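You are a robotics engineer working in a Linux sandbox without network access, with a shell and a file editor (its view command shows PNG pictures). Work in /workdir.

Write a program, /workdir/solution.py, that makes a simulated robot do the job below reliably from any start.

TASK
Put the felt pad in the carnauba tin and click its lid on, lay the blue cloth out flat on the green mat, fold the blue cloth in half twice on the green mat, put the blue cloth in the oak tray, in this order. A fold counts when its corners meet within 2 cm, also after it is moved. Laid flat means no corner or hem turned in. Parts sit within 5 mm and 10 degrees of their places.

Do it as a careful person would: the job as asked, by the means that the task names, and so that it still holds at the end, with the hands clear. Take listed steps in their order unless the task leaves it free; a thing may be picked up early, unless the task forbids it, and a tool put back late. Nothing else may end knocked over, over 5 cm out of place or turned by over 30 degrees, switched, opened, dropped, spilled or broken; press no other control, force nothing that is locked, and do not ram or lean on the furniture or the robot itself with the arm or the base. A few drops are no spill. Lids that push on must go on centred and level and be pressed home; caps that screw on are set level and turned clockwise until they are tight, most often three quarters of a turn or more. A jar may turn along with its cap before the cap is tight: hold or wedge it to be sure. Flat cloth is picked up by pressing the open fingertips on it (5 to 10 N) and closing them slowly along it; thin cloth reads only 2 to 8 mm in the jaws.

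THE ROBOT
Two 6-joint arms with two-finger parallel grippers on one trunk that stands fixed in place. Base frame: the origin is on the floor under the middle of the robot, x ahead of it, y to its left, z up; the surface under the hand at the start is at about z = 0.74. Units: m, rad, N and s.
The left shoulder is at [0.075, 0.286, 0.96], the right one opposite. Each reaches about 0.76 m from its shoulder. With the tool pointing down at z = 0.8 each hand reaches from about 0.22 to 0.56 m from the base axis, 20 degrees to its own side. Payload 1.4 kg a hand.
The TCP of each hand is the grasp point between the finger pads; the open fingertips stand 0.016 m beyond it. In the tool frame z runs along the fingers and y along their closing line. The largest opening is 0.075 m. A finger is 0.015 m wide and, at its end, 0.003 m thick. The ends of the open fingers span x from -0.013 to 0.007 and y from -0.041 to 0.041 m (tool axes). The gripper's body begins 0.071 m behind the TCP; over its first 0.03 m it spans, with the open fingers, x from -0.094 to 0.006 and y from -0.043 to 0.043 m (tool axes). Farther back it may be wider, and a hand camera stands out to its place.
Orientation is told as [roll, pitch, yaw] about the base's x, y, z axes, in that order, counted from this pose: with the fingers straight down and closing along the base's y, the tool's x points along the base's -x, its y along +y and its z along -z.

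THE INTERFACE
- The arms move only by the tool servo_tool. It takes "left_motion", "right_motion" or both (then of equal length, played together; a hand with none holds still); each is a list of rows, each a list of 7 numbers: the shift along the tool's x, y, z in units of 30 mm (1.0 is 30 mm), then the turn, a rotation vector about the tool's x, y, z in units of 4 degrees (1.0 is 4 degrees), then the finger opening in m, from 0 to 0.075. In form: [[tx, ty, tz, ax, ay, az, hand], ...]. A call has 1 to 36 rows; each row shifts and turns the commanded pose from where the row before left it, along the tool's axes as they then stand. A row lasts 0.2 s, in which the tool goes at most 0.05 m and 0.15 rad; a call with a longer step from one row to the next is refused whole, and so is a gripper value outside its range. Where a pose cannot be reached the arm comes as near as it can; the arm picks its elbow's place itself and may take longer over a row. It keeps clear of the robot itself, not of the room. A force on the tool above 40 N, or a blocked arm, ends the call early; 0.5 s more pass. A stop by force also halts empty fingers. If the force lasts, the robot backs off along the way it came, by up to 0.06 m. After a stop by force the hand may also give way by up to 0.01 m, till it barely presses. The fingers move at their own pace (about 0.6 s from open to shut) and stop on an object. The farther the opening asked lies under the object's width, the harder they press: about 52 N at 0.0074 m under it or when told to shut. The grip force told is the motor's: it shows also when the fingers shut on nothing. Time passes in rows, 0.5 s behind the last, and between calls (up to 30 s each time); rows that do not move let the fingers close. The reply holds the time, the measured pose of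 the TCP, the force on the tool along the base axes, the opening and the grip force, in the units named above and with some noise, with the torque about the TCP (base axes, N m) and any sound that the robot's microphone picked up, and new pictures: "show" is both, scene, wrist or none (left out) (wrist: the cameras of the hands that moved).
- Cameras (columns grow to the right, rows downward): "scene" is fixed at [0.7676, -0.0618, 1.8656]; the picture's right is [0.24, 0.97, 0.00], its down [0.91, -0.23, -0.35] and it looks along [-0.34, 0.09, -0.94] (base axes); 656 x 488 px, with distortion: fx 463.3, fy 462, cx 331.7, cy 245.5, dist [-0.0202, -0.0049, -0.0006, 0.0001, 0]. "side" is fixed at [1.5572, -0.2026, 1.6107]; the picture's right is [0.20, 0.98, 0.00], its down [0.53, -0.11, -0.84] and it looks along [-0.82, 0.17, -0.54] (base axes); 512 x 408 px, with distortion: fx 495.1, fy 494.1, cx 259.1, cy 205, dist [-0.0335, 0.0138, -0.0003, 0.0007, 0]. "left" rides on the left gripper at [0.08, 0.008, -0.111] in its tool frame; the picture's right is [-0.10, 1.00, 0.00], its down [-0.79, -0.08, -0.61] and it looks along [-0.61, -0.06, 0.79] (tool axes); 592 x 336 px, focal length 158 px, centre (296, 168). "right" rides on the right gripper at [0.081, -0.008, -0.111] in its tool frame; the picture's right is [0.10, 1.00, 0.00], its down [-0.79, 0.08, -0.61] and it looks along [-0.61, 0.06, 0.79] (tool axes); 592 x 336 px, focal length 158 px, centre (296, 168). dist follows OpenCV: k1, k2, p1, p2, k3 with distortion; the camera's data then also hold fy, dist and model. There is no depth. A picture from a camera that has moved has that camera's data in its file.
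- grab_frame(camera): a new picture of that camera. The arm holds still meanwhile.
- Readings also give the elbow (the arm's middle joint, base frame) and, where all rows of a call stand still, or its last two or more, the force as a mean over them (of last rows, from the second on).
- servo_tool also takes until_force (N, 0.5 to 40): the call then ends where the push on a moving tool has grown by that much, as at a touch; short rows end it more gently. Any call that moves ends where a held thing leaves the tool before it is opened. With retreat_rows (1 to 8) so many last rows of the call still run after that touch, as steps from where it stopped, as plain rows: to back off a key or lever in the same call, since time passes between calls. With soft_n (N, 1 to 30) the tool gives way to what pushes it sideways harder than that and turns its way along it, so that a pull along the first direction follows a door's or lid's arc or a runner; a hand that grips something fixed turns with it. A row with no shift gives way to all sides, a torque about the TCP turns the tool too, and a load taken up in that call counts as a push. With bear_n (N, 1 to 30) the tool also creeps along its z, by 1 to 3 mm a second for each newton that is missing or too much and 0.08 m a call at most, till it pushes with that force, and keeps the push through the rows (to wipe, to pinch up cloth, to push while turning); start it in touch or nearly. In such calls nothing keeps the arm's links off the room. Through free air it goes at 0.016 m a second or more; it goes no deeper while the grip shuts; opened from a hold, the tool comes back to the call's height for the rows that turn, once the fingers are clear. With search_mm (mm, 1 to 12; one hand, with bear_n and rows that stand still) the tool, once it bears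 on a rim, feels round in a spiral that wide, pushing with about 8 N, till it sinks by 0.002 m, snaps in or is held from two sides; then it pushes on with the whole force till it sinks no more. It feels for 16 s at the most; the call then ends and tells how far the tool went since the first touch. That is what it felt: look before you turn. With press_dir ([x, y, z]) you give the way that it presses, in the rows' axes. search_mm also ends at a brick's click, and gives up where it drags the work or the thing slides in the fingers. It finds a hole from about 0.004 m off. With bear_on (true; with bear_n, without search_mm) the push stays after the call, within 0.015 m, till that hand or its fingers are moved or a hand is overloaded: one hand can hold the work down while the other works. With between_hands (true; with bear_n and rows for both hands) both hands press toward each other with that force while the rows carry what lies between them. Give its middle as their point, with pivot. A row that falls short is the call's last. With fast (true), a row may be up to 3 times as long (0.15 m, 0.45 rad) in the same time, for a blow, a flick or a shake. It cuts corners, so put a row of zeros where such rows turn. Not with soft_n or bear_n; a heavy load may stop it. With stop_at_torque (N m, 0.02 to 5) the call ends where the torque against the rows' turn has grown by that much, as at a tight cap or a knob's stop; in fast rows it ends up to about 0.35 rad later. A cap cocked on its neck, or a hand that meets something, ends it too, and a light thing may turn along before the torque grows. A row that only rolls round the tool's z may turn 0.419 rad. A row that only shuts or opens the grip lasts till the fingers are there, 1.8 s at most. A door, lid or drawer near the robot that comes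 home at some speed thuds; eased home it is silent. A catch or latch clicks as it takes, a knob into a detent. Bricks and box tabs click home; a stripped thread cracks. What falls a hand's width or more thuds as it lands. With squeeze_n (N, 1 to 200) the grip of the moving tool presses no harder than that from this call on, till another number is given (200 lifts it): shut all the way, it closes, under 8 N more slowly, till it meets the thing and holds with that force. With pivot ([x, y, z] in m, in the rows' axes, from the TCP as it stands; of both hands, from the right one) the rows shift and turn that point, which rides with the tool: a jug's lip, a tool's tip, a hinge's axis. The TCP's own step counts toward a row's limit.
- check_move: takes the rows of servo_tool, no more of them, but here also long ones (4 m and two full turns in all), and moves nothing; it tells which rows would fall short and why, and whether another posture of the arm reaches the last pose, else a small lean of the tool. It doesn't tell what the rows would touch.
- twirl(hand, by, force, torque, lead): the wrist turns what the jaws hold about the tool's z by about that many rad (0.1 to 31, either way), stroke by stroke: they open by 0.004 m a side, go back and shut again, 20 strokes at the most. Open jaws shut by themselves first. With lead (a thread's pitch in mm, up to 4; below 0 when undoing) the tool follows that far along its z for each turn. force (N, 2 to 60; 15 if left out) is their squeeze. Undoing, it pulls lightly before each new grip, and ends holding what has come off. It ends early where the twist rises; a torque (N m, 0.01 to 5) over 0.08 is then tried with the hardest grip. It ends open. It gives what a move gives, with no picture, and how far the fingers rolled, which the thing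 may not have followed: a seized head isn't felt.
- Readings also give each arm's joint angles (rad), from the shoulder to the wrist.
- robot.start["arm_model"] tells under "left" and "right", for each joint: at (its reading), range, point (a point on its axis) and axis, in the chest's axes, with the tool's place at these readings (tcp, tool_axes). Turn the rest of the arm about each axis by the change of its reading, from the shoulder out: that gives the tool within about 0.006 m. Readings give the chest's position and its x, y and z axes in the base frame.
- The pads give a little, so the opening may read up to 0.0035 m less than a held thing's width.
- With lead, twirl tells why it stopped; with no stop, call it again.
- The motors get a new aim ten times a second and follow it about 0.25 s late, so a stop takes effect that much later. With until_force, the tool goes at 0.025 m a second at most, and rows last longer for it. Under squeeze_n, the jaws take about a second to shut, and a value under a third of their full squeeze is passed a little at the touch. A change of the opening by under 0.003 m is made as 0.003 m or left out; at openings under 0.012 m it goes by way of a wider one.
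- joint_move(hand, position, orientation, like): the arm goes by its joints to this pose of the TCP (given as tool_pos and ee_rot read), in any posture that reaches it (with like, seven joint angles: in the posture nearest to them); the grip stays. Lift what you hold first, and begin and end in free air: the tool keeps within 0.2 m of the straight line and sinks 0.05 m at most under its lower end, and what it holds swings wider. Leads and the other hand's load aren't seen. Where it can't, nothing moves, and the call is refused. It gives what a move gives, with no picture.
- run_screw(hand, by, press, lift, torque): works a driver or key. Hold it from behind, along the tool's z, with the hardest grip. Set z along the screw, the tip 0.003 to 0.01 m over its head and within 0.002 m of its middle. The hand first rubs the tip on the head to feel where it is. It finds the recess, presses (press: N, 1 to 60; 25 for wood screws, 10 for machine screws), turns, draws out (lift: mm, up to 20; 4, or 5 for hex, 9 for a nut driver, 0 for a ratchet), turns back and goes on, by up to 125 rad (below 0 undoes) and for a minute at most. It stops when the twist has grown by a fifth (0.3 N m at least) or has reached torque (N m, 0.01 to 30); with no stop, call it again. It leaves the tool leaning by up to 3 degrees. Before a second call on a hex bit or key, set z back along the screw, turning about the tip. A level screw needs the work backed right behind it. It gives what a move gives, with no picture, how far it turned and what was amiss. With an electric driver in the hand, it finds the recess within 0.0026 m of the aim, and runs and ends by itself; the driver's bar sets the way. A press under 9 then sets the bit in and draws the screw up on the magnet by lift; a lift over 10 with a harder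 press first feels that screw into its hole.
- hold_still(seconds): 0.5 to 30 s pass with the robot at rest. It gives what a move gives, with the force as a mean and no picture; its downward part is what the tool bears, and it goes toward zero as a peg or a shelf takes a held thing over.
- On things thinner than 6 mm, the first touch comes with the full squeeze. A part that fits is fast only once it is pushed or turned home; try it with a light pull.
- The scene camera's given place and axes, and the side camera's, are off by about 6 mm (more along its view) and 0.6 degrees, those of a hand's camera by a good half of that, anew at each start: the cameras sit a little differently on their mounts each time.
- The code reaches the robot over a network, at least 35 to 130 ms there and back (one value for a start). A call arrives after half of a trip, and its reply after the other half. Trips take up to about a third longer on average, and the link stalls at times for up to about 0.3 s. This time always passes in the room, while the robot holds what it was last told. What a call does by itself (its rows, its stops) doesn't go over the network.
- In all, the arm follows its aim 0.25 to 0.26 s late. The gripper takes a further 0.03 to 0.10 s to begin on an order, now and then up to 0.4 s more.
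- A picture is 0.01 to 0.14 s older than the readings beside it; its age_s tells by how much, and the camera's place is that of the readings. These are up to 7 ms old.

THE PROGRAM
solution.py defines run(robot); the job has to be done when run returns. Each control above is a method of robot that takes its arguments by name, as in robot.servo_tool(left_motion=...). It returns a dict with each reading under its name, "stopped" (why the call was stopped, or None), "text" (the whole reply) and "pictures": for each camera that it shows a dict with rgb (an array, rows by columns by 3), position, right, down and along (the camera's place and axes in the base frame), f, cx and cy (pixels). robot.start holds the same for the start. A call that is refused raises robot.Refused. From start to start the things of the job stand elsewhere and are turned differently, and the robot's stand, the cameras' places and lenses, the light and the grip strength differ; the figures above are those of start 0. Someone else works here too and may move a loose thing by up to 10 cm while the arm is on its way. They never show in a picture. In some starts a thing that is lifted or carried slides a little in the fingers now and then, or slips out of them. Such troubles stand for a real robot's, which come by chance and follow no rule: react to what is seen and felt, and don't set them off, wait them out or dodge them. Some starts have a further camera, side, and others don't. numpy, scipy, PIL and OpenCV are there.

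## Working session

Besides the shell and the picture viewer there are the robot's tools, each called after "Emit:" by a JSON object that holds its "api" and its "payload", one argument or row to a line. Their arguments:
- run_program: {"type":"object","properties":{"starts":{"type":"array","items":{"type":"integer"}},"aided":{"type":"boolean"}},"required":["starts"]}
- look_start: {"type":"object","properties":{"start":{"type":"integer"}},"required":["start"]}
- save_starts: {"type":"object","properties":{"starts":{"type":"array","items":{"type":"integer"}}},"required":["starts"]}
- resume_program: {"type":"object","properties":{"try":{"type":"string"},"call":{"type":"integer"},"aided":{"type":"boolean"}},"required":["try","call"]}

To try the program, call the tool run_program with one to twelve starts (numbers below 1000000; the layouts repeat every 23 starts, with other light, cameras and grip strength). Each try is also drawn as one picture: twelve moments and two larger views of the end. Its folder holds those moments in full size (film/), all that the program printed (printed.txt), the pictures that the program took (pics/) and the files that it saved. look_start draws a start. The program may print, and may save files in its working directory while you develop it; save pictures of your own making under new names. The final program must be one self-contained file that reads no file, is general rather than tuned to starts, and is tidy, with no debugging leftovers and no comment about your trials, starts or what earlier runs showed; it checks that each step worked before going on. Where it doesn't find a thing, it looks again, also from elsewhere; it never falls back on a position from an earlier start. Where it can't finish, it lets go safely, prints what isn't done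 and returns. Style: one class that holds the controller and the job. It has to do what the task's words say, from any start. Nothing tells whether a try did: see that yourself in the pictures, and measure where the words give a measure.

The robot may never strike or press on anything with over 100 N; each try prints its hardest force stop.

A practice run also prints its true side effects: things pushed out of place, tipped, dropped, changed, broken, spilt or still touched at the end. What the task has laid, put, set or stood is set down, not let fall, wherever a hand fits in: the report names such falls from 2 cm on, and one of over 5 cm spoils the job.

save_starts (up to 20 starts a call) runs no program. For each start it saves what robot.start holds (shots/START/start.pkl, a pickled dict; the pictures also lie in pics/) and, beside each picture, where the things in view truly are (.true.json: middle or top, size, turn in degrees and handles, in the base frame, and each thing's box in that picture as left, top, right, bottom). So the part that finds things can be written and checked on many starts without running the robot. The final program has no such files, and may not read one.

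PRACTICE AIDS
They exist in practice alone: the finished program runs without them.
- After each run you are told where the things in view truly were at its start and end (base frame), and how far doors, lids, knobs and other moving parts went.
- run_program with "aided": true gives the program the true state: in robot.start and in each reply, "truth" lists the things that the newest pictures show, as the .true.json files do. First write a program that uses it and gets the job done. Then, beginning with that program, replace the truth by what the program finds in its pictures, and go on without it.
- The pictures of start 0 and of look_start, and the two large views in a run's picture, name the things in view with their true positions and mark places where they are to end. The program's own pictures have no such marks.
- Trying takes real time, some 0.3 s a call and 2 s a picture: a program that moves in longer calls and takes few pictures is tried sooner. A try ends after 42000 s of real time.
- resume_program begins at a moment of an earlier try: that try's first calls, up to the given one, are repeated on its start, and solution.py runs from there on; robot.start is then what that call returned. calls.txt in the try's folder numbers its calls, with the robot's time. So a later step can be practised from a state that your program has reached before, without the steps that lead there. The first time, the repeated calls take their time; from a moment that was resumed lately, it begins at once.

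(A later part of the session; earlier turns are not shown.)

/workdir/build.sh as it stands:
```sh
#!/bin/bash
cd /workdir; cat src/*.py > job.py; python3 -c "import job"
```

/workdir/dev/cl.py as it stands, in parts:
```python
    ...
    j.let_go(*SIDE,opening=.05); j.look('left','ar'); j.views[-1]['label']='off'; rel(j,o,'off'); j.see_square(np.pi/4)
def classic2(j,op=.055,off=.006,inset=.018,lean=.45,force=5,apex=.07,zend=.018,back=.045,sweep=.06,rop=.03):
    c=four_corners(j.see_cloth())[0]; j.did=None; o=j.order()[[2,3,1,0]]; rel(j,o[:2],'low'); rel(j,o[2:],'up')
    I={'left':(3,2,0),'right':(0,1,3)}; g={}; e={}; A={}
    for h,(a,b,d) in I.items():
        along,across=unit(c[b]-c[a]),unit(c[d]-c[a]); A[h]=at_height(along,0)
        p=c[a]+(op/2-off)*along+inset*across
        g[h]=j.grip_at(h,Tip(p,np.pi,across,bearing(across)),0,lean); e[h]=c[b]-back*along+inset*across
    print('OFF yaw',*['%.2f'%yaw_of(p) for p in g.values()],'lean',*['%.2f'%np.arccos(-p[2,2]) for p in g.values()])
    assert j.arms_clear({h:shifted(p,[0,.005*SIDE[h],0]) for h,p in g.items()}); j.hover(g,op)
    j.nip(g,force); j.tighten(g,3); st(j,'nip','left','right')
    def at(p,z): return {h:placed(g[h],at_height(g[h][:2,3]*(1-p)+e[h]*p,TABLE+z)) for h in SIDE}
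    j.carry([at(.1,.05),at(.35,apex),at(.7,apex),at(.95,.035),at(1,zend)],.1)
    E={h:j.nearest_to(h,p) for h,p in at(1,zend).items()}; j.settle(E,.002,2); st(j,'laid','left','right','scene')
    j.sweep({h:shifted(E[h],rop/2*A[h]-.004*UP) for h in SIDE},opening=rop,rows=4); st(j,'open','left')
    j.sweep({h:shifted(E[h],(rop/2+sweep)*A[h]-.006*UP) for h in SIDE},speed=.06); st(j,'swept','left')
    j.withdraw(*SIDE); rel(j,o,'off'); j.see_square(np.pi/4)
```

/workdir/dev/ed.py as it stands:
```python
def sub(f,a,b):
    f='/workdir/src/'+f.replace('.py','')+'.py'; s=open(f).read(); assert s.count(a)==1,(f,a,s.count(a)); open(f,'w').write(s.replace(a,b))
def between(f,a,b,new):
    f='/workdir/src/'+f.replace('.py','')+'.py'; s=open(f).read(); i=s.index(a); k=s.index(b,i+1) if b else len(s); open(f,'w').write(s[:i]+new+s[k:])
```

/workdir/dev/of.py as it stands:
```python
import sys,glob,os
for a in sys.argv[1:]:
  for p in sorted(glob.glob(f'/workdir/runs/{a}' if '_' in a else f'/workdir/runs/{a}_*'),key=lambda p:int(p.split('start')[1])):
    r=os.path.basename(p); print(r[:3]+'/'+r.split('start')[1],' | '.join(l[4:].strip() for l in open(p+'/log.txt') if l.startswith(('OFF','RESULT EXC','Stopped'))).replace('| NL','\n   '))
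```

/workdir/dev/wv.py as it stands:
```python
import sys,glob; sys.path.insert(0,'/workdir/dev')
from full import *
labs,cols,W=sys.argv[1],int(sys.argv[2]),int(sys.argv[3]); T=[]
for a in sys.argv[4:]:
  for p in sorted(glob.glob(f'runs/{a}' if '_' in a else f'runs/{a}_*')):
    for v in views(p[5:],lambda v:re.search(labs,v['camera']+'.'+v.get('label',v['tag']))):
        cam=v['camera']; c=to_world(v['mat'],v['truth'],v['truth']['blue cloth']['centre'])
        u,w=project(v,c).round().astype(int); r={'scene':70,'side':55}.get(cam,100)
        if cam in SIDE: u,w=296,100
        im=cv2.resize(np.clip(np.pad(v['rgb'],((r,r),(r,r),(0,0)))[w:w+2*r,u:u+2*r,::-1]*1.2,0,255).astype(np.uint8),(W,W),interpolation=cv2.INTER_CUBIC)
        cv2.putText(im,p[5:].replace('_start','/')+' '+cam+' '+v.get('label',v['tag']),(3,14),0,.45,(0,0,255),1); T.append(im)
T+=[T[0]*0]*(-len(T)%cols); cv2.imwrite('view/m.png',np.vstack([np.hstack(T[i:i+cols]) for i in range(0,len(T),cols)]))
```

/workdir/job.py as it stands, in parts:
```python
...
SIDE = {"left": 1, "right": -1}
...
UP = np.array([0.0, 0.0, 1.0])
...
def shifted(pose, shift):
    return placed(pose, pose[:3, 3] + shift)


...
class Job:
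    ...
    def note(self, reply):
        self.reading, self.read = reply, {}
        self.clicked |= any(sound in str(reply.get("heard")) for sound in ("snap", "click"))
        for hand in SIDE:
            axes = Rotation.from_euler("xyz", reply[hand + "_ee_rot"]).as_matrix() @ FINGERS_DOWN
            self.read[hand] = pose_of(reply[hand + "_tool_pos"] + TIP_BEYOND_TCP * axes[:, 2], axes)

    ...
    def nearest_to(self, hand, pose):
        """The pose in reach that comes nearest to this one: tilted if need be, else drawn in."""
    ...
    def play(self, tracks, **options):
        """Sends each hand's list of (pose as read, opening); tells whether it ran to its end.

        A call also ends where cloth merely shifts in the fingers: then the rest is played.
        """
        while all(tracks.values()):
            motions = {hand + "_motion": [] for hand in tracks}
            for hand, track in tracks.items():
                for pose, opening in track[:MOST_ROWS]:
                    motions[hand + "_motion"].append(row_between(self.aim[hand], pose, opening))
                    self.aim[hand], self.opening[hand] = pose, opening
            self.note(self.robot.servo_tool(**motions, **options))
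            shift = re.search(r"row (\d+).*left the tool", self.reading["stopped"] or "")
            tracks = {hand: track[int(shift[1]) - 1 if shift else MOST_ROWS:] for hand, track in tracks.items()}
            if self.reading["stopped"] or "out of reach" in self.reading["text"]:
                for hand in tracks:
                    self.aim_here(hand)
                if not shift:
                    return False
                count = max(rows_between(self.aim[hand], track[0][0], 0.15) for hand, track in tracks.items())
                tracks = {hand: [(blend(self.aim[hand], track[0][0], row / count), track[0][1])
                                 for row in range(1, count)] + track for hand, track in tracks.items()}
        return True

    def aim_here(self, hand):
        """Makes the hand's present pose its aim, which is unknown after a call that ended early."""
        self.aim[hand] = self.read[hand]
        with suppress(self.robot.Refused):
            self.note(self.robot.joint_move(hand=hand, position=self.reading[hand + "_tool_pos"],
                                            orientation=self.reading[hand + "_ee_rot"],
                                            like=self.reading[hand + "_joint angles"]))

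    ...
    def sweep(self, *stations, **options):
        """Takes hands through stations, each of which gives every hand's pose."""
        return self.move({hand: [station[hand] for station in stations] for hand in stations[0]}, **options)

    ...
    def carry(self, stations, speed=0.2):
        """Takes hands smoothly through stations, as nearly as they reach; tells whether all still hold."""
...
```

View /workdir/view/m.png

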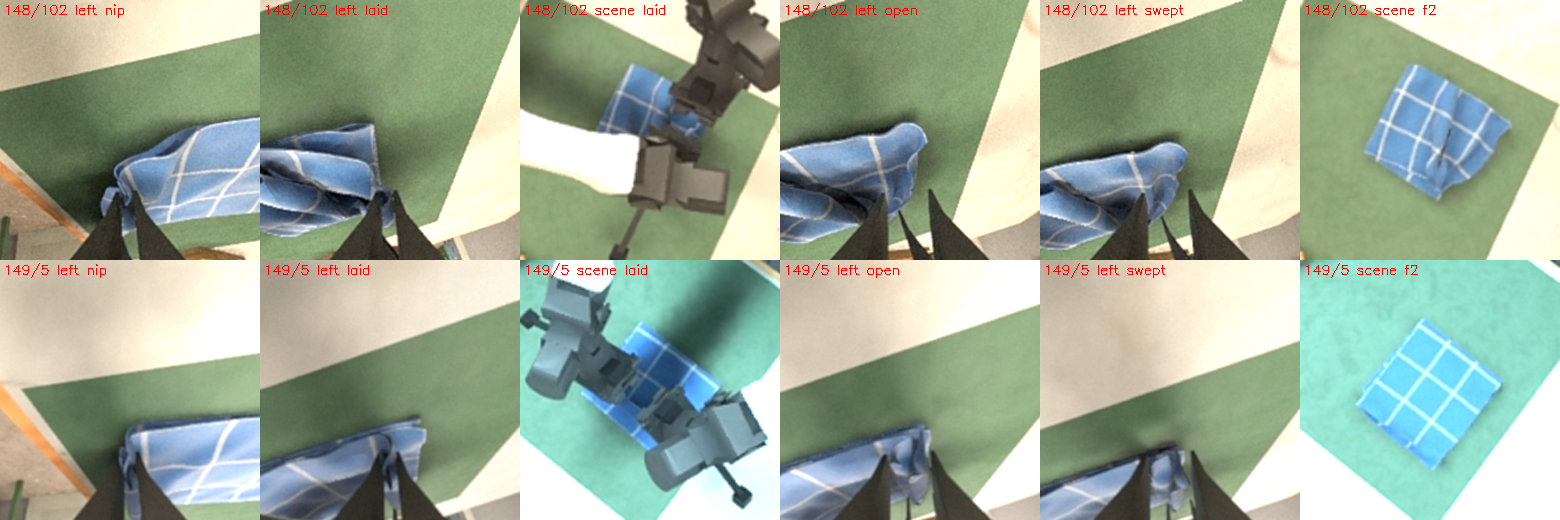

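```bash
cd /workdir; grep '^#' runs/148_start102/log.txt | cut -c1-420; grep '^#' runs/149_start5/log.txt | cut -c1-420
```

```text
#239 t409+5.6 hover l[0.307 0.086 0.791] F[-1  0  0] w54.7 g0 r[ 0.291 -0.152  0.792] F[0 0 1] w55.0 g0 
#240 t410+0.9 sweep l[0.299 0.032 0.758] F[-1  1  1] w54.7 g0 r[ 0.292 -0.097  0.759] F[-1 -1  1] w55.0 g0 
#241 t411+1.0 settle l[0.3   0.031 0.756] F[0 0 1] w54.7 g0 r[ 0.294 -0.096  0.756] F[0 0 0] w55.0 g0 
#242 t412+1.4 sweep l[0.303 0.029 0.747] F[-2  2 11] w54.5 g0 r[ 0.295 -0.095  0.744] F[-1 -2 10] w54.8 g0 
#243 t416+3.1 sweep l[0.312 0.026 0.747] F[-1  1  8] w9.8 g23 r[ 0.3   -0.094  0.744] F[-2  0  6] w7.8 g4 
#244 t417+1.8 sweep r[ 0.299 -0.091  0.745] F[0 0 1] w4.7 g1 stopped in row 1 (right hand): the held thing left the tool; the commanded pose is now the measured one
#245 t418+0.8 aim_here r[ 0.299 -0.092  0.745] F[0 0 1] w4.7 g1 
#246 t419+0.7 sweep r[ 0.298 -0.093  0.744] F[-1 -2  5] w4.7 g1 
#247 t420+1.3 sweep r[ 0.298 -0.093  0.744] F[0 0 5] w3.6 g15 
#248 t421+0.9 sweep l[0.319 0.017 0.758] F[ 0  0 -1] w9.6 g22 r[ 0.298 -0.092  0.744] F[-1  0  2] w3.6 g14 
#249 t422+1.0 sweep l[0.318 0.017 0.775] F[ 1  0 -1] w9.6 g21 r[ 0.294 -0.097  0.759] F[ 1  1 -2] w3.6 g15 
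#252 t427+5.1 sweep l[ 0.578 -0.004  0.8  ] F[-5  1  0] w9.6 g22 r[ 0.557 -0.108  0.761] F[-3 -1  1] w3.6 g15 
#253 t428+1.0 settle r[ 0.557 -0.109  0.76 ] F[-1  0  1] w3.6 g15 
#257 t430+1.7 sweep l[ 0.591 -0.003  0.798] F[-3  1  0] w29.6 g0 r[ 0.567 -0.109  0.757] F[5 1 0] w29.7 g0 
#259 t431+1.0 sweep l[0.596 0.009 0.794] F[ 3 -1  0] w29.6 g0 r[ 0.572 -0.127  0.75 ] F[-2  0  0] w29.7 g0 
#261 t432+1.4 sweep l[0.588 0.029 0.831] F[-4  2  0] w29.6 g0 r[ 0.568 -0.141  0.789] F[-2  0  0] w29.7 g0 
#262 t438+5.3 park l[0.188 0.549 0.952] F[ 0  0 -1] w75.0 g0 r[ 0.181 -0.551  0.98 ] F[ 0  3 -1] w75.0 g0 
#222 t446+6.5 hover l[0.344 0.085 0.793] F[-1  1  1] w55.7 g0 r[ 0.331 -0.155  0.793] F[0 0 1] w54.0 g0 
#223 t447+1.0 sweep l[0.339 0.028 0.762] F[-1  1  1] w55.7 g0 r[ 0.333 -0.097  0.761] F[-1 -1  1] w54.0 g0 
#224 t448+1.0 settle l[0.339 0.027 0.756] F[0 0 0] w55.7 g0 r[ 0.333 -0.096  0.757] F[-1  0  0] w54.0 g0 
#225 t450+1.4 sweep l[0.342 0.027 0.747] F[-1  1  9] w55.7 g0 r[ 0.336 -0.096  0.745] F[-1 -1  8] w54.0 g0 
#226 t464+14.1 sweep l[0.349 0.022 0.747] F[0 1 9] w10.1 g28 r[ 0.34  -0.094  0.745] F[1 0 6] w7.6 g0 
#227 t465+1.5 sweep r[ 0.341 -0.094  0.745] F[1 0 6] w5.6 g6 
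#228 t467+1.5 sweep r[ 0.341 -0.094  0.745] F[-1  0  5] w4.5 g26 
#229 t467+0.8 sweep l[0.348 0.02  0.749] F[1 1 2] w9.8 g26 r[ 0.341 -0.092  0.745] F[-1  0  2] w4.5 g26 
#230 t468+1.0 sweep l[0.341 0.026 0.758] F[ 0 -1  0] w9.2 g24 r[ 0.337 -0.094  0.759] F[ 0  0 -1] w4.5 g26 
#233 t474+5.3 sweep l[0.602 0.009 0.761] F[-2  0  0] w9.5 g24 r[ 0.59  -0.11   0.763] F[-2  0  0] w4.5 g26 
#234 t475+1.0 settle l[0.6   0.011 0.756] F[-3  0  1] w9.5 g24 r[ 0.593 -0.111  0.761] F[-2  1  0] w4.5 g26 
#235 t476+1.0 settle l[0.601 0.011 0.758] F[ 1 -1  0] w9.5 g24 r[ 0.595 -0.11   0.76 ] F[1 1 2] w4.5 g26 
#239 t477+1.7 sweep l[0.612 0.012 0.756] F[-1  1  0] w29.7 g0 r[ 0.607 -0.113  0.758] F[-3 -1  2] w29.7 g0 
#241 t478+1.1 sweep l[0.621 0.03  0.756] F[ 3 -2 -1] w29.7 g0 r[ 0.612 -0.125  0.756] F[-2  1  1] w29.7 g0 
#243 t480+1.3 sweep l[0.615 0.046 0.793] F[ 1 -1  0] w29.7 g0 r[ 0.606 -0.142  0.793] F[3 1 0] w29.7 g0 
#244 t485+5.4 park l[0.182 0.552 0.979] F[0 0 0] w74.5 g0 r[ 0.183 -0.552  0.98 ] F[ 1 -1  0] w75.0 g0 
```

```bash
cd /workdir/dev; python3 - <<'E'
from ed import *
sub('50_ctrl.py','''                for hand in tracks:
                    self.aim_here(hand)''','''                for hand in SIDE:
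                    self.aim_here(hand)''')
E
cd ..; ./build.sh; grep -n -A2 'for hand in SIDE:$' job.py | grep aim_here
python3 - <<'E'
s=open('/workdir/dev/cl.py').read()
s=s.replace("j.sweep({h:shifted(E[h],rop/2*A[h]-.004*UP) for h in SIDE},opening=rop,rows=4)","j.sweep({h:j.nearest_to(h,shifted(E[h],rop/2*A[h]-.002*UP)) for h in SIDE},opening=rop,rows=4)")
s=s.replace("j.sweep({h:shifted(E[h],(rop/2+sweep)*A[h]-.006*UP) for h in SIDE},speed=.06)","j.carry([{h:shifted(E[h],(rop/2+sweep)*A[h]-.002*UP) for h in SIDE}],.06)")
s=s.replace("def classic2(j,op=.055,off=.006,inset=.018,lean=.45,force=5,apex=.07,zend=.018,back=.045,sweep=.06","def classic2(j,op=.044,off=.006,inset=.018,lean=.45,force=5,apex=.07,zend=.018,back=.05,sweep=.04")
open('/workdir/dev/cl.py','w').write(s)
E
```

```text
729-                    self.aim_here(hand)
```

Emit:
{"api": "resume_program", "payload": {
  "try": "098_start102",
  "call": 236,
  "aided": true
}}

```text
start 102: the program ran to its end; ended at 445 s after 29 calls; force stops 0; side effects: none; picture: runs/150_start102/film.png
truly, at the start (base frame, m): felt pad middle [0.414, -0.396, 0.757], turned 37.0 degrees; carnauba tin lid middle [0.546, -0.465, 0.765], turned -53.0 degrees; blue cloth middle [0.516, 0.183, 0.759], its own corners [[0.48, 0.238, 0.741], [0.416, 0.174, 0.743], [0.593, 0.181, 0.741], [0.618, 0.275, 0.741]], 23% lying open; green mat top [0.47, -0.13, 0.74], turned -90.0 degrees; oak tray top [0.417, -0.366, 0.748], turned 37.0 degrees; carnauba wax tin middle [0.47, -0.522, 0.769], turned 37.0 degrees; oak tray middle [0.442, -0.4, 0.756], turned 37.0 degrees
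truly, at the end (base frame, m): carnauba tin lid middle [0.473, -0.614, 0.787], turned -63.0 degrees; blue cloth middle [0.544, -0.033, 0.745], its own corners [[0.63, 0.03, 0.745], [0.635, 0.022, 0.746], [0.622, 0.025, 0.76], [0.639, 0.014, 0.759]], 26% lying open; green mat top [0.47, -0.13, 0.74], turned -90.0 degrees; oak tray top [0.418, -0.459, 0.748], turned 37.0 degrees; oak tray middle [0.444, -0.492, 0.756], turned 37.0 degrees; carnauba wax tin middle [0.473, -0.614, 0.769], turned 44.0 degrees
 real 146 cpu 1
```

Emit:
{"api": "resume_program", "payload": {
  "try": "069_start5",
  "call": 219,
  "aided": true
}}

```text
start 5: the program ran to its end; ended at 493 s after 32 calls; force stops 0; side effects: none; picture: runs/151_start5/film.png
truly, at the start (base frame, m): felt pad middle [0.456, -0.479, 0.757], turned -21.0 degrees; carnauba tin lid middle [0.469, -0.628, 0.765], turned -111.0 degrees; blue cloth middle [0.556, 0.204, 0.76], its own corners [[0.527, 0.264, 0.741], [0.475, 0.183, 0.753], [0.625, 0.195, 0.741], [0.6, 0.32, 0.741]], 22% lying open; green mat top [0.52, -0.13, 0.74], turned -90.0 degrees; oak tray top [0.483, -0.466, 0.748], turned -21.0 degrees; carnauba wax tin middle [0.38, -0.594, 0.769], turned -21.0 degrees; oak tray middle [0.468, -0.505, 0.756], turned -21.0 degrees
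truly, at the end (base frame, m): carnauba tin lid middle [0.422, -0.594, 0.787], turned -72.0 degrees; blue cloth middle [0.573, -0.034, 0.745], its own corners [[0.649, 0.044, 0.746], [0.652, 0.041, 0.744], [0.644, 0.038, 0.757], [0.663, 0.036, 0.748]], 26% lying open; green mat top [0.52, -0.13, 0.74], turned -90.0 degrees; oak tray top [0.523, -0.465, 0.748], turned -21.0 degrees; carnauba wax tin middle [0.422, -0.594, 0.769], turned -12.0 degrees; oak tray middle [0.508, -0.505, 0.756], turned -21.0 degrees
 real 193 cpu 1
```

Emit:
{"api": "resume_program", "payload": {
  "try": "069_start11",
  "call": 194,
  "aided": true
}}

```text
start 11: the program ran to its end; ended at 421 s after 27 calls; force stops 0; side effects: none; picture: runs/152_start11/film.png
truly, at the start (base frame, m): felt pad middle [0.442, -0.253, 0.757], turned 67.0 degrees; carnauba tin lid middle [0.59, -0.246, 0.765], turned -23.0 degrees; blue cloth middle [0.518, 0.39, 0.757], its own corners [[0.458, 0.41, 0.741], [0.441, 0.318, 0.75], [0.608, 0.396, 0.741], [0.552, 0.52, 0.745]], 24% lying open; green mat top [0.47, 0.02, 0.74], turned -90.0 degrees; oak tray top [0.429, -0.226, 0.748], turned 67.0 degrees; oak tray middle [0.468, -0.242, 0.756], turned 67.0 degrees; carnauba wax tin middle [0.553, -0.333, 0.769], turned 67.0 degrees
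truly, at the end (base frame, m): carnauba tin lid middle [0.59, -0.457, 0.787], turned -32.0 degrees; blue cloth middle [0.508, -0.005, 0.744], its own corners [[0.586, 0.066, 0.741], [0.581, 0.071, 0.742], [0.602, 0.058, 0.753], [0.588, 0.061, 0.761]], 26% lying open; green mat top [0.47, 0.02, 0.74], turned -90.0 degrees; oak tray top [0.463, -0.351, 0.748], turned 68.0 degrees
 real 126 cpu 1
```

```bash
cd /workdir; python3 dev/of.py 150 151 152; python3 dev/wv.py 'left|scene.(f2)' 5 280 150 151 152
```

```text
150/102 low [[-2,2,1]] =3 | up [[1,7,-12]] =14 | yaw -1.63 1.51 lean 0.45 0.45 | nip [[3,16,-6],[2,10,10]] w4.0 g20 w4.3 g21 | laid [[6,14,-9],[3,10,6],[36,11,-8],[31,21,-9]] w4.0 g20 w4.3 g22 | open [[7,13,1],[18,5,7],[27,11,-13],[20,19,-14]] w30.0 g0 w29.5 g0 | swept [[3,11,-3],[19,-1,0],[19,5,-17],[14,14,-18]] w30.0 g0 w29.5 g0 | off [[-5,8,-1],[4,-8,13],[-13,3,14]] =23 | #265 cl saw 9 =23 [9,19,15]
151/5 low [[3,-5,5]] =8 | up [[-3,-3,-3]] =5 | yaw -1.62 1.52 lean 0.45 0.45 | nip [[2,9,6],[4,12,32]] w2.8 g13 w5.6 g8 | laid [[-1,9,7],[-6,16,31],[38,19,-11],[34,22,-8]] w2.8 g13 w5.3 g8 | open [[-6,17,-4],[5,1,23],[25,19,-13],[22,22,-10]] w30.0 g0 w30.5 g0 | swept [[-7,17,-10],[9,16,-15],[-3,22,-18],[-6,24,-15]] w30.0 g0 w30.5 g0 | off [[-3,3,2],[11,-5,4],[-8,-3,13]] =21 | #251 cl saw 25 =21 [13,15,13]
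152/11 low [[-5,3,1]] =6 | up [[0,-3,-11]] =11 | yaw -1.60 1.54 lean 0.45 0.45 | nip [[-2,19,-6],[0,20,6]] w4.0 g22 w5.5 g7 | laid [[-3,17,-5],[-2,19,6],[34,18,-18],[28,22,-18]] w4.0 g21 w5.5 g7 | open [[-3,13,12],[-4,8,15],[21,20,-17],[15,23,-16]] w30.6 g0 w29.8 g0 | swept [[-9,18,-5],[-1,16,-8],[-17,24,-20],[-22,29,-19]] w30.6 g0 w29.8 g0 | off [[-5,5,1],[16,-8,12],[2,-5,20]] =27 | #221 cl saw 27 =27 [9,24,20]
```

View /workdir/view/m.png

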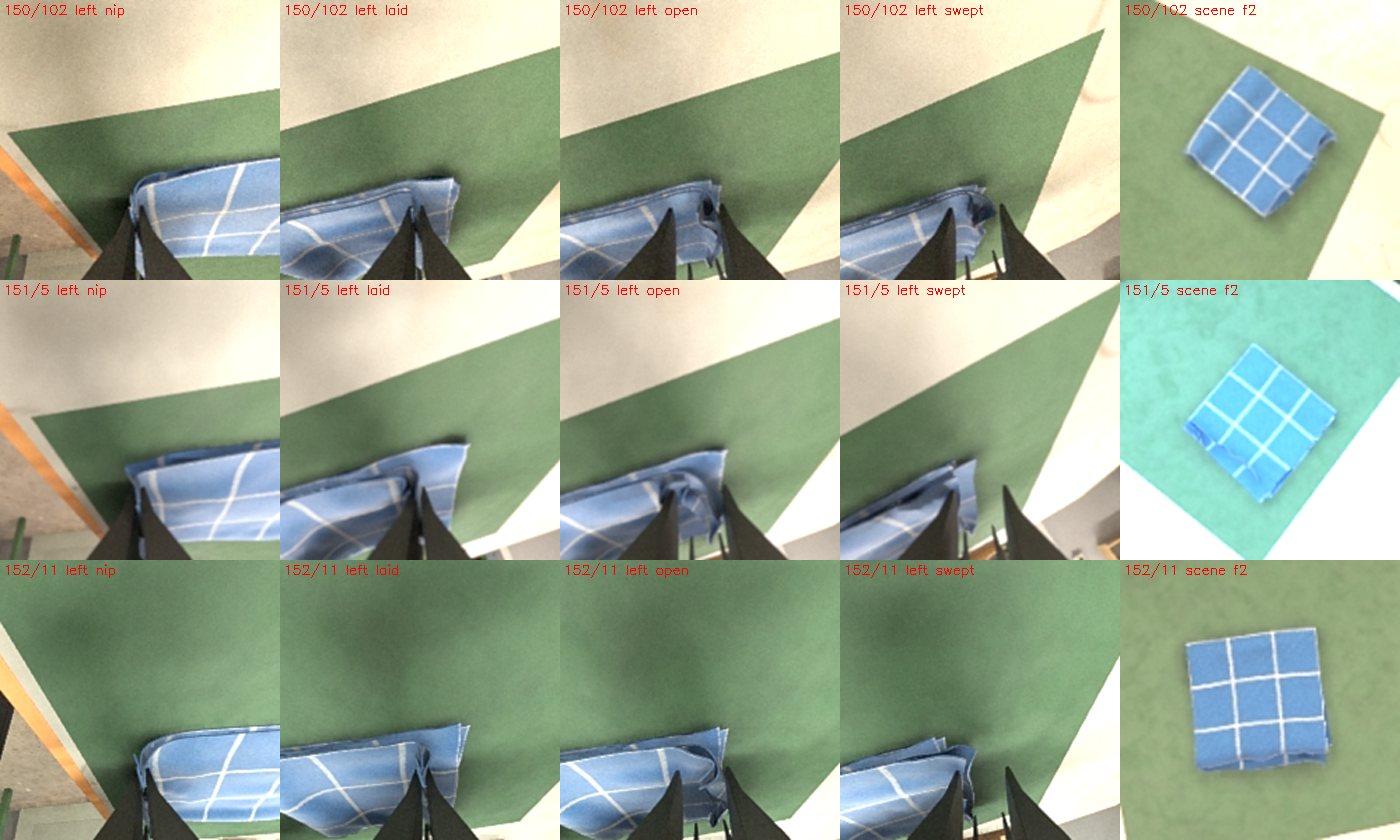

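```bash
cd /workdir; python3 dev/of.py 098 | sed -e 's/ctr[^|]*|//g; s/nip[^|]*|//g; s/hang[^|]*|//g; s/laid[^|]*|//g' | cut -c1-600
```

```text
098/100 t89 [0,0,18] | H128 | H | a69 | l40 | a | a37 | a7[7,9,5,6] | l | H81 | a103 | a103 | H105 | a107 | H107 | H111 | a | a31 | l | H | a112 | ped: the cloth would not lie flat. Not done: cloth laid flat and folded twice; cloth into the tray.
098/101 t89 [0,0,18] | H108 | a | a | a | l | a142 | H106 | a | a111 | a73 | H74 | H74 | H73 | H74 | H73 | H74 | H73 | H73 | H74 | H74 | ped: the cloth would not lie flat. Not done: cloth laid flat and folded twice; cloth into the tray.
098/102 t110 [0,0,18] | H90 | a | a15[23,7,11,23] | l13[9,2,15,9] | S8[7,5,9,3] | S3[1,2,11,2] 
    #198 | f1 #229 [[-6,2,12],[0,1,2]] m3 | sw #236  m3 | w38.5 g0 | the cloth is not folded square | ped: the cloth is not folded square. Not done: cloth laid flat and folded twice; cloth into the tray.
098/103 t113 [0,0,18] | H | a | a36 | H | a | a125 | a | H84 | a28[47,13,19,39] | a | H64 | a86 | a | a | a17[2,1,10,15] | a76 | H | a95 | a73 | H | ped: the cloth would not lie flat. Not done: cloth laid flat and folded twice; cloth into the tray.
098/104 t85 [0,0,18] | H111 | a41 | l | H | a | a76 | a75 | H | a33 | a24[11,16,9,12] | l28[12,6,1,9] | a14[6,10,22,9] | l9[2,8,1,7] | S5[3,6,1,4] | S4[4,6,2,3] 
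    #347 | f1 #374 [[-1,0,1],[-6,-4,3]] m7 | sw #381  m7 | w2.7 g3 | the cloth is not folded square | ped: the cloth is not folded square. Not done: cloth laid flat and folded twice; cloth into the tray.
098/105 ped: a part lies out of reach. Not done: pad into the tin; lid on the tin; cloth laid flat and folded twice; cloth into the tray.
098/106 t95 [0,0,18] | H89 | a121 | a106 | a21[51,17,17,5] | l46 | a25[55,33,25,6] | l | H | a | H | H | a115 | H119 | a | H | a103 | H | a124 | a97 | a32 | ped: the cloth would not lie flat. Not done: cloth laid flat and folded twice; cloth into the tray.
098/107 t86 [0,0,18] | H | H137 | H | a48 | a34 | a | a101 | a17[22,12,9,11] | a15[2,26,11,8] | l7[3,9,3,7] | S3[3,2,3,2] 
    #310 | f1 #337 [[2,0,3],[2,1,7]] m3 | sw #344  m4 | w2.3 g50 | #387 fo saw 42 =37 [7,36,16] | STOW #387 | #393 li saw 46 =36 [6,36,17] | #399 li saw 28 =36 [7,35,16] | #418 st saw 39 =32 [5,27,18] | #424 li saw 43 =32 [4,28,16] | ped: the cloth is not folded square. Not done: cloth into the tray.
098/108 t90 [0,0,18] | H99 | a87 | a28[19,15,74,71] | a49 | a | a | l | H100 | a | a91 | a | a33 | l129 | H98 | a | a23[4,12,37,20] | a77 | a | a67 | H | ped: the cloth would not lie flat. Not done: cloth laid flat and folded twice; cloth into the tray.
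098/109 t91 [0,0,18] | H118 | ped: a place lies out of reach. Not done: cloth laid flat and folded twice; cloth into the tray.
098/110 t91 [0,0,18] | H | a | H | a9[5,22,4,7] | a | H | a | a | a12[19,24,8,8] | a | H147 | a | a138 | H | H | a | H | H | a | H | ped: the cloth would not lie flat. Not done: cloth laid flat and folded twice; cloth into the tray.
098/111 t89 [0,0,18] | H101 | H108 | H | a | a28[7,14,14,51] | l97 | H88 | a76 | a | H | a | a103 | H | H | a | a | a | H98 | a99 | H108 | ped: the cloth would not lie flat. Not done: cloth laid flat and folded twice; cloth into the tray.
```

```bash
cd /workdir; python3 dev/of.py 064 066 067 068 069 | cut -c1-230 | grep -v '^ '; diff <(sed -n '/def pinch/,/def holding/p' runs/069_start0/job_used.py) <(sed -n '/def pinch/,/def holding/p' runs/098_start100/job_used.py)
```

```text
064/1 pad t66 [0,-2,8] | seat -5.2 | click 45 False | seat -4.7 | click 45 False | seat -7.0 | click 45 False | seat -7.6 | click 45 False | seat -7.2 | click 45 False | seat -6.0 | click 45 False | lid [-8. -1.] | lid [1. 2.] | l
064/2 pad t52 [-2,1,8] | seat -0.4 | click 25 True | lid [ 2. -1.] | t82 [0,0,18] | entry -45 73 [0,-70] | [-2,0,-384] scene [0,3] | [2,-8,-384]
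064/4 pad t64 [3,0,8] | seat 0.6 | click 21 True | lid [0. 1.] | t98 [0,0,18] | entry 45 101 [0,-138] | [-4,8,17] scene [0,-1] | [10,-6,-35]
064/5 pad t52 [0,2,8] | seat 0.7 | click 21 True | lid [ 2. -2.] | t82 [0,0,18] | entry 225 114 [46,0] | [-8,2,0] scene [0,2] | [6,0,0]
064/7 pad t56 [1,-2,8] | seat 2.3 | click 21 True | lid [ 2. -2.] | t87 [0,0,18] | entry 45 46 [-37,0] | [9,-4,0] scene [1,0] | [-4,0,0]
064/10 pad t58 [1,1,8] | seat 0.3 | click 17 True | lid [ 1. -1.] | t88 [0,0,18] | entry 135 82 [0,-99] | [-2,5,0] scene [0,3] | [-2,-2,0]
064/13 pad t55 [0,1,8] | seat 0.4 | click 21 True | lid [ 2. -2.] | t83 [0,0,18] | entry 225 115 [131,-58] | [1,2,17] scene [1,0] | [8,-4,17]
064/16 pad t64 [-2,2,8] | lid None | lid None | lid None | lid None | the lid would not click on | entry 225 72 [-94,-119] | [2,3,52] scene [0,0] | [-8,-6,-105]
064/18 pad t53 [1,1,8] | seat -0.5 | click 21 True | lid [1. 0.] | t85 [0,0,18] | entry -45 61 [-52,-43] | [6,3,-35] scene [1,0] | [-4,-4,-35]
064/19 pad t55 [2,1,8] | seat -0.6 | click 21 True | lid [ 2. -0.] | t85 [0,0,18] | entry -45 101 [0,-61] | [-2,11,-17] scene [0,1] | [4,-4,-52]
064/21 pad t61 [0,1,9] | seat -4.9 | click 45 False | seat -4.7 | click 45 False | seat -4.6 | click 45 False | seat -4.6 | click 45 False | seat -4.6 | click 45 False | seat -3.6 | click 45 False | lid [-17.  -4.] | lid [-8.  6.]
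064/22 pad t52 [1,3,8] | seat 0.1 | click 21 True | lid [ 2. -0.] | t85 [0,0,18] | entry 135 73 [0,-62] | [4,4,17] scene [-1,-1] | [-2,-12,17]
066/0 pad t52 [-1,-2,8] | seat 0.3 | click 25 True | lid [ 2. -2.] | t87 [0,0,18] 
066/1 pad t53 [-2,2,19] | seat 3.6 | click 45 False | seat 3.6 | click 45 False | seat 2.2 | click 45 False | seat 0.1 | click 45 False | seat 0.8 | click 45 False | seat 0.5 | click 45 False | lid None | the lid was not found 
066/2 pad t53 [1,0,8] | seat -0.0 | click 25 True | lid [1. 0.] | t83 [0,0,18] 
066/4 pad t59 [19,4,30] | seat 8.2 | seat 7.6 | seat 7.4 | seat 7.0 | seat 6.8 | seat 6.2 | lid None | the lid was not found | LT EXC RuntimeError('the cloth would not lie flat')
066/6 pad t53 [0,1,8] | seat 0.1 | click 21 True | lid [1. 1.] | t86 [0,0,18] | LT EXC RuntimeError('the cloth would not lie flat')
066/7 pad t55 [-1,-2,8] | seat 2.1 | click 21 True | lid [ 1. -1.] | t88 [0,0,18] | LT EXC RuntimeError('the cloth would not lie flat')
066/11 pad t54 [-1,1,8] | seat 0.4 | click 21 True | lid [ 2. -1.] | t87 [0,0,18] 
066/12 pad t60 [1,0,8] | seat 0.5 | click 25 True | lid [2. 1.] | t96 [0,0,18] 
066/16 pad t54 [1,0,8] | seat -0.3 | click 21 True | lid [3. 0.] | t84 [0,0,18] | LT EXC AttributeError("'NoneType' object has no attribute 'astype'")
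066/21 pad t51 [2,1,8] | seat 0.2 | click 21 True | lid [ 1. -1.] | t83 [0,0,18] 
067/0 0.003 200 3.3/11 3.3/11 | 0.002 200 3.2/20 3.2/20 | 0.001 200 7.8/14 7.6/14 | LT EXC TypeError("'NoneType' object is not subscriptable")
067/7 0.003 200 3.5/1 3.5/1 | 0.002 200 2.3/30 2.3/29 | 0.001 200 2.3/59 2.3/60 | 0.0004 200 2.7/60 2.7/60 | 0 6 3.5/9 3.5/9 | 0 15 3.1/18 3.1/18 | 0 200 2.7/60 2.7/60
067/11 0.003 200 3.0/4 2.9/3 | 0.002 200 3.2/10 3.2/10 | 0.001 200 6.5/7 3.4/56 | 0.0004 200 6.5/18 6.3/18 | 0 6 3.2/10 3.2/9 | 0 15 6.7/0 3.0/18 | 0 200 1.7/55 1.5/55
068/0 8 True | a325 | a17[30,4,10,5] | l107 | a325 | a32[87,1,25,86] | a40[53,37,10,52] | a73 | a27[74,53,26,6] | l325 | LT EXC ValueError('max() iterable argument is empty')
068/1 8 False | a37[10,21,26,10] | l9[5,1,2,7] 
068/2 200 True | a325 | a325 | a325 | a62 | a26[68,13,16,21] | l35[44,12,3,19] | a71 | a12[22,10,7,7] | l9[5,5,6,8] 
068/3 200 True | a55 | a16[41,34,17,16] | l17[38,35,16,15] | l12[16,5,16,3] | S7[5,7,14,1] 
068/4 8 True | a325 | a54 | a13[7,13,4,3] | l7[2,4,1,2] 
068/5 8 True | a325 | a14[9,18,7,8] | l6[9,6,3,4] 
068/6 8 True | a325 | a325 | a325 | a111 | a113 | a91 | a36[52,12,65,6] | a21[30,11,34,5] | l18[4,7,31,5] | LT EXC RuntimeError('the cloth would not lie flat')
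068/7 8 False | a116 | a103 | a18[15,10,26,9] | l11[7,12,4,14] | S6[1,12,2,10] 
068/11 200 True | a68 | l9[2,4,14,10] | S8[1,4,14,3] 
068/12 8 True | a325 | a325 | a35[18,13,22,86] | l36[14,12,20,78] | l37[10,10,20,76] | l37[11,10,20,76] | l38[10,10,19,76] | a325 | a18[34,6,11,14] | LT EXC RuntimeError('the cloth would not lie flat')
068/16 8 True | a325 | a325 | a325 | a11[12,6,20,10] | a14[5,5,9,13] | l9[4,3,4,15] 
068/21 8 False | a325 | a7[11,2,6,7] | l7[11,2,6,7] 
069/0 pad t53 [2,-2,8] | t88 [0,0,18] 
069/1 pad t54 [2,0,8] | t88 [0,0,18] 
069/2 pad t53 [3,0,8] | t83 [0,0,18] 
069/3 pad t52 [2,1,8] | t87 [0,0,18] 
069/4 pad t57 [0,0,8] | t192 [0,0,18] | LT EXC RuntimeError('the tray would not slide')
069/5 pad t52 [2,0,8] | t111 [0,0,18] 
069/6 pad t54 [0,0,8] | t89 [0,0,18] 
069/7 pad t74 [2,-1,8] | t108 [0,0,18] 
069/11 pad t55 [0,1,8] | t114 [0,0,18] 
069/12 pad t58 [0,-2,8] | t93 [0,0,18] 
069/16 pad t55 [0,0,8] | t88 [0,0,18] 
069/21 pad t54 [1,1,8] | t88 [0,0,18] 
10c10
<             self.nip(grips, force=7 if opening == WIDE_PINCH else 5)
---
>             self.nip(grips, force=7 if opening == WIDE_PINCH else 4 + 200 * more)
```

```bash
cd /workdir; sed -n '/def grip_at/,/def halve/p' runs/069_start0/job_used.py
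```

```text
    def grip_at(self, hand, tip, inset=INSET, lean=0.1):
        """The pose on the bench that closes as nearly across a tip of the cloth as the arm allows, or None."""
        point = at_height(tip.place + inset * tip.inward, TABLE)
        facing = outward(hand, point)
        twist = wrapped(bearing(tip.inward) - facing, np.pi) if tip.yaw is None else wrapped(tip.yaw - facing)
        for share in np.linspace(1, 0, 21):
            pose = self.reaching(hand, point, lean, facing + share * twist)
            if pose is not None:
                return pose
        return None

    def arms_clear(self, *stations):
        """Whether the arms keep clear of each other in these stations, with a finger's width to spare."""
        motions = {}
        for hand, side in SIDE.items():
            poses = [self.as_read(hand, self.nearest_to(hand, shifted(each[hand], [0, -0.01 * side, 0])))
                     for each in stations]
            motions[hand + "_motion"] = [row_between(*step, OPEN) for step in zip([self.aim[hand]] + poses, poses)]
        return "other arm" not in self.robot.check_move(**motions)["text"]

    def hover(self, grips, opening):
        """Brings the hands, from outside, to just above their grips; tells whether they got there."""
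        middle = np.mean([pose[:3, 3] for pose in grips.values()], axis=0)
        apart = {hand: shifted(pose, 0.05 * UP + (0.12 - min(length(pose[:3, 3] - middle), 0.12))
                               * unit(pose[:3, 3] - middle)) for hand, pose in grips.items()}
        there = all(length(self.tip(hand) - pose[:3, 3]) < 0.04 for hand, pose in grips.items())
        if not (there or self.travel(apart, opening=opening, height=TABLE + 0.08)):
            return False
        self.sweep(raised(grips, 0.019), opening=opening)
        self.settle(raised(grips, 0.016), within=0.002, tries=2)
        self.grips.update(grips)
        return True

    def shut_slowly(self, *hands, opening=0.0):
        self.sweep(dict.fromkeys(hands), opening=opening, rows=int((self.opening[hands[0]] - opening) / 0.0059),
                   squeeze_n=8)

    def nip(self, grips, lift=0.02, force=5):
        """Presses the open fingers on the cloth, closes them along it and lifts the tuck."""
        down = raised(grips, -0.001)
        self.sweep(down, {hand: pushing(hand, pose, -force * UP) for hand, pose in down.items()}, rows=2)
        self.shut_slowly(*grips)
        self.sweep(down, raised(grips, lift), rows=2)

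    def pinch(self, tips, inset=INSET, opening=PINCH, lean=0.1):
        """Pinches the cloth up at each hand's tip, deeper and wider where that fails; tells whether all hold."""
        for more in (0.0, 0.005, 0.012):
            grips = {hand: self.grip_at(hand, tip, inset + more, lean) for hand, tip in tips.items()
                     if not (more and self.holding(hand))}
            if not grips or any(pose is None for pose in grips.values()):
                break
            if not self.hover(grips, min(opening + 2 * more, WIDE_PINCH)):
                break
            self.nip(grips, force=7 if opening == WIDE_PINCH else 5)
        return self.holding(*tips)

    def holding(self, *hands):
        return all(0.0008 < self.width(hand) < 0.025 for hand in hands)

    def let_go(self, *hands, opening=PINCH):
        self.sweep(dict.fromkeys(hands), opening=opening)
        self.withdraw(*hands)

    def set_down(self, *hands, opening=PINCH):
        """Lets go of the cloth; where a carry ended early, only after lowering it onto the bench."""
        for hand in hands:
            x, y, height = self.tip(hand) - TABLE * UP
            if height > 0.03 and self.holding(hand):
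                place = [np.clip(x, self.mat[0] - 0.05, 0.58), max(y, self.mat[1] - 0.05)]
                self.carry([{hand: placed(self.pose(hand), at_height(place, TABLE + up))} for up in (height, 0.015)])
        self.let_go(*hands, opening=opening)

    def withdraw(self, *hands):
        self.sweep({hand: shifted(self.aimed(hand), 0.02 * UP - 0.03 * self.aimed(hand)[:3, 2]) for hand in hands},
                   speed=0.12)

    def carry(self, stations, speed=0.2):
        """Takes hands smoothly through stations, as nearly as they reach; tells whether all still hold."""
        steps = []
        for first, second in zip([{hand: self.aimed(hand) for hand in stations[0]}] + stations, stations):
            count = max(rows_between(first[hand], second[hand], 0.95 * speed) for hand in first)
            steps += [{hand: self.nearest_to(hand, blend(first[hand], second[hand], (row + 1) / count))
                       for hand in first} for row in range(count)]
        return self.sweep(*steps, speed=speed, calm=True) and self.holding(*stations[0])

    def lined_up(self, middle, angle, gap, height, tilt=0.0):
        """A station for both hands on such a line, set against it as at the pinch, then tilted about it."""
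        station, change = {}, angle - line_between(self.grips)[1]
        for hand, side in SIDE.items():
            yaw = yaw_of(self.grips[hand])
            pose = tilted(turned(self.grips[hand], np.clip(yaw + change, -2.2, 2.2) - yaw), angle - np.pi / 2, tilt)
            station[hand] = placed(pose, at_height(middle + side * gap / 2 * heading(angle), TABLE + height))
        return station

    def hoisting(self, middle, gap, height):
        """Stations that lift what both hands hold until it hangs, and bring them abreast."""
        first_middle, first_angle, _ = line_between(self.grips)
        return [self.lined_up(first_middle + moved * (middle - first_middle),
                              first_angle + swung * wrapped(np.pi / 2 - first_angle), gap, height)
                for moved, swung in ((0.4, 0.3), (0.7, 0.7), (1.0, 1.0))]

    def stretch(self):
        """Draws the hands apart until the cloth between them is taut; tells how far apart that is."""
        for _ in range(10):
            self.sweep({hand: shifted(self.aimed(hand), [0, 0.015 * side, 0]) for hand, side in SIDE.items()}, rows=2)
            gap = self.tip("left")[1] - self.tip("right")[1]
            if self.aimed("left")[1, 3] - self.aimed("right")[1, 3] - gap > 0.014 or not self.holding(*SIDE):
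                break
        return gap

    def hang_out(self, tips):
        """Lifts the cloth by the first of the tips in reach and draws it out, so that its farthest corner trails."""
        x, y = self.spot[0] - 0.02, max(self.mat[1] - 0.09, -0.15)
        for hand, tip in product(SIDE, tips):
            if self.grip_at(hand, tip) is not None:
                if self.pinch({hand: tip}):
                    way = [(np.clip(y, tip.place[1] - 0.2, tip.place[1] + 0.1), 0.47), (y, 0.47), (y + 0.08, 0.4),
                           (y + 0.4, 0.06), (y + 0.48, 0.01)]
                    self.carry([{hand: leaning([x, across, TABLE + height], -0.6 * SIDE[hand], 0.1)}
                                for across, height in way])
                return self.set_down(hand)
        raise RuntimeError("the cloth lies out of reach")

    def laying(self, way, start, end):
        """Places and heights through which to lay hanging cloth down this way, along x from start to end."""
        start = np.clip(start, max(0.26, self.mat[0] - MAT / 2 - 0.02), 0.73)
        return [(end + [share * (start - end[0]), 0], height) for share, height in way]

    def lay_out(self, tips, way):
        """Lifts the cloth by two tips, stretches it and lays it down along the way."""
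        if self.pinch(tips):
            gap = max(line_between(self.grips)[2] - 0.035, 0.16)
            if self.carry(self.hoisting(way[0][0], gap, way[0][1] + 0.015)):
                gap = self.stretch() - 0.006
            self.carry([self.lined_up(place, np.pi / 2, gap, height) for place, height in way], 0.16)
        self.set_down(*SIDE)

    def plan_lay(self, outline, spent):
        """The best tips that both hands can lay the cloth out by, the way, and whether it may then lie flat."""
        for flaws, tips, beyond in pairs_of(outline, spent):
            self.grips = {hand: self.grip_at(hand, tip) for hand, tip in tips.items()}
            if flaws < 0.19 and all(pose is not None for pose in self.grips.values()):
                last = beyond and flaws < 0.1 and spread_of(outline) > 0.55
                y = self.spot[1] if last else max(0, self.mat[1] + 0.08)
                way = self.laying(LAYING, 1.0 * beyond, np.array([self.spot[0] - 0.147 if beyond else 0.64, y]))
                gap = max(line_between(self.grips)[2] - 0.035, 0.16)
                if self.arms_clear(raised(self.grips, 0.08), self.grips, *self.hoisting(way[0][0], gap, way[0][1]),
                                   self.lined_up(way[-1][0], np.pi / 2, gap, 0.02)):
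                    print("LAY", round(flaws, 3), beyond, last)
                    return tips, way, last
        return None

    def smooth(self, corners, left, right):
        """Presses on two corners and strokes them outward."""
        tips = {"left": corner_tip(corners, left), "right": corner_tip(corners, right)}
        grips = {hand: self.grip_at(hand, tip) for hand, tip in tips.items()}
        if all(pose is not None for pose in grips.values()) and self.travel(raised(grips, 0.02), opening=0.0):
            self.settle(raised(grips, 0.02), within=0.003, tries=1)
            out = {hand: at_height(-tip.inward, 0) for hand, tip in tips.items()}
            self.sweep(grips, {hand: pushing(hand, pose, -4 * UP) for hand, pose in grips.items()},
                       {hand: pushing(hand, shifted(pose, 0.015 * out[hand]), 2 * out[hand] - 4 * UP)
                        for hand, pose in grips.items()}, rows=3)
            self.sweep(raised({hand: self.pose(hand) for hand in SIDE}, 0.04))

    def flatten(self):
        """Lays the cloth out again and again, by the best corners that show, until it lies flat on the mat."""
        outline, spent, tries = self.see_cloth(), [], 0
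        for attempt in range(20):
            plan = self.plan_lay(outline, spent) if tries < 8 and (attempt or spread_of(outline) > 0.45) else None
            if plan is None:
                self.hang_out(sorted(tips_of(outline), key=lambda tip: 0.1 * near_any(tip, spent)
                                     - length(tip.place - outline.mean(axis=0))))
                spent, tries = [self.tip("left")[:2]], 0
                outline = self.see_cloth()
                self.laid(outline, 3)
                continue
            tips, way, last = plan
            self.lay_out(tips, way)
            spent, tries = [self.tip(hand)[:2] for hand in SIDE], tries + 1
            outline = self.see_cloth()
            self.laid(outline, last)
            for left, right in ((3, 1), (2, 0)):
                if last and 0.004 < misshape(outline, (CLOTH, CLOTH)) < 0.016:
                    self.smooth(four_corners(outline)[0], left, right)
                    outline = self.see_cloth()
                    self.laid(outline, 2)
            if last and misshape(outline, (CLOTH, CLOTH)) <= 0.007:
                return four_corners(outline)[0]
        raise RuntimeError("the cloth would not lie flat")

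    def lay_halves(self, middle):
        """Lifts the fold line, so that the halves hang together, and lays them down about the middle."""
        end = middle - [CLOTH / 4 - 0.02, 0]
        way = self.laying(HALVING, end[0] + 0.26, end)
        if self.holding(*SIDE):
            gap = line_between(self.grips)[2] + 0.004
            self.mark("two")
            if self.carry(self.hoisting(way[0][0], gap, way[0][1] + 0.025)):
                self.mark("hang")
                self.carry([self.lined_up(place, np.pi / 2, gap, height, 0.7) for place, height in way], 0.12)
        self.set_down(*SIDE, opening=0.024)

    def fold_once(self, corners):
        self.pinch(halving_line(self.scene, corners), 0.018, WIDE_PINCH)
        self.lay_halves(np.array([max(0.43, self.mat[0] - 0.11), self.spot[1]]))

    def fold_again(self, corners, lift=0.05, inset=(0.028, 0.014), funnel=0.036):
        """Raises the middle of the first fold into a tent, so that the other hand can take both hems."""
        tips = halving_line(self.scene, corners)
        grips = {hand: self.grip_at(hand, tips[hand], inset, 0.45) for hand, inset in zip(SIDE, inset)}
        if all(pose is not None for pose in grips.values()) and self.hover(grips, WIDE_PINCH):
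            self.nip({"right": grips["right"]}, lift, 7)
            self.mark("one")
            if funnel:
                self.go("left", shifted(grips["left"], 0.011 * UP), rows=2)
                self.shut_slowly("left", opening=funnel)
            self.nip({"left": grips["left"]}, 0.025, 7)
            self.sweep(raised(grips, 0.025), rows=2)
        self.lay_halves(np.array([max(0.44, self.mat[0] - 0.11), corners[:, 1].mean()]))

    def swivel(self, corners, goal):
        """Presses on two opposite corners of the halved cloth and turns it on the mat, till its fold lies on the right."""
        middle, angle = corners.mean(axis=0), np.pi / 2 - bearing(corners[1:3].mean(axis=0) - corners.mean(axis=0))
        tips = {"left": corner_tip(corners, 2), "right": corner_tip(corners, 0)}
        stations, pressed = [], []
        for part in np.linspace(0, 1, 21):
            frame = np.r_[middle + part * (goal - middle), part * angle]
            points = {hand: from_frame(frame, tip.place + 0.045 * tip.inward - middle) for hand, tip in tips.items()}
            stations.append({hand: self.nearest_to(hand, leaning(at_height(point, TABLE + 0.003),
                                                                 frame[2] - 0.8 - 0.5 * SIDE[hand], 0.0))
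                             for hand, point in points.items()})
            pressed.append({hand: pushing(hand, pose, at_height(unit(points[hand] - frame[:2]), -6))
                            for hand, pose in stations[-1].items()})
        self.travel(raised(stations[0], 0.025), opening=0.0)
        self.sweep(stations[0], pressed[0], rows=2)
        self.sweep(*pressed, speed=0.1)
        self.sweep(stations[-1], raised(stations[-1], 0.04))
        self.park("left")

    def steer(self, places, angle):
        """Presses the open fingers on the folded cloth and slides it through the places, turning it on the first leg."""
        places = np.concatenate([np.linspace(first, second, 16) for first, second in zip(places, places[1:])])
        yaw = (outward("right", places[0]) + outward("right", places[-1]) - angle) / 2
        poses = [self.reaching("right", at_height(place, level_at(self.tray, place) + 0.006),
                               yaw=yaw + angle * min(step / 15, 1)) for step, place in enumerate(places)]
        if all(pose is not None for pose in poses) and self.travel({"right": shifted(poses[0], 0.025 * UP)}, opening=OPEN):
            self.go("right", poses[0], pushing("right", poses[0], -4 * UP), rows=2)
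            self.go("right", *(pushing("right", pose, -4 * UP) for pose in poses), speed=0.1, rest=1)
            self.go("right", shifted(self.pose("right"), 0.04 * UP))

    def tow(self, corners, inset=0.02, opening=0.042, high=0.044, twist=np.pi / 2):
        """Draws the folded cloth by its closed corner, low over a corner of the tray, into the well."""
        tip = corner_tip(corners, 0)
        facing = outward("right", (tip.place + self.tray[:2]) / 2)
        tip = tip._replace(yaw=facing + wrapped(bearing(tip.inward) + twist - facing, np.pi))
        if self.pinch({"right": tip}, inset, opening, 0.0):
            grip, back = self.grips["right"], heading(self.tray[2] + self.entry)
            way = [(grip[:2, 3] - 0.015 * back, high), (self.tray[:2] + 0.05 * back, high),
                   (self.tray[:2] - 0.03 * back, 0.035), (self.tray[:2] - 0.085 * back, 0.018)]
            self.mark("towed")
            self.carry([{"right": placed(grip, at_height(place, TABLE + height))} for place, height in way], 0.08)
            self.mark("towed")
        self.let_go("right", opening=0.024)

    def see_square(self, closed):
        """Corners of the folded cloth, beginning with the closed one, which lies at about this bearing."""
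        corners = four_corners(self.see_cloth())[0]
        return np.roll(corners, -np.argmax(corners @ heading(closed)), axis=0)

    def line_up(self, corners):
        way = self.tray[2] + self.entry
        start = self.tray[:2] + RUN_UP * heading(way)
        for _ in range(3):
            middle, angle = corners.mean(axis=0), wrapped(way - bearing(corners[2] - corners[0]))
            if abs(angle) < 0.08 and length(middle - start) < 0.015:
                break
            self.steer([middle, [start[0], max(middle[1], start[1])], start], angle)
            corners = self.see_square(way + np.pi)
        return corners


def run(robot):
    Job(robot).run()
```

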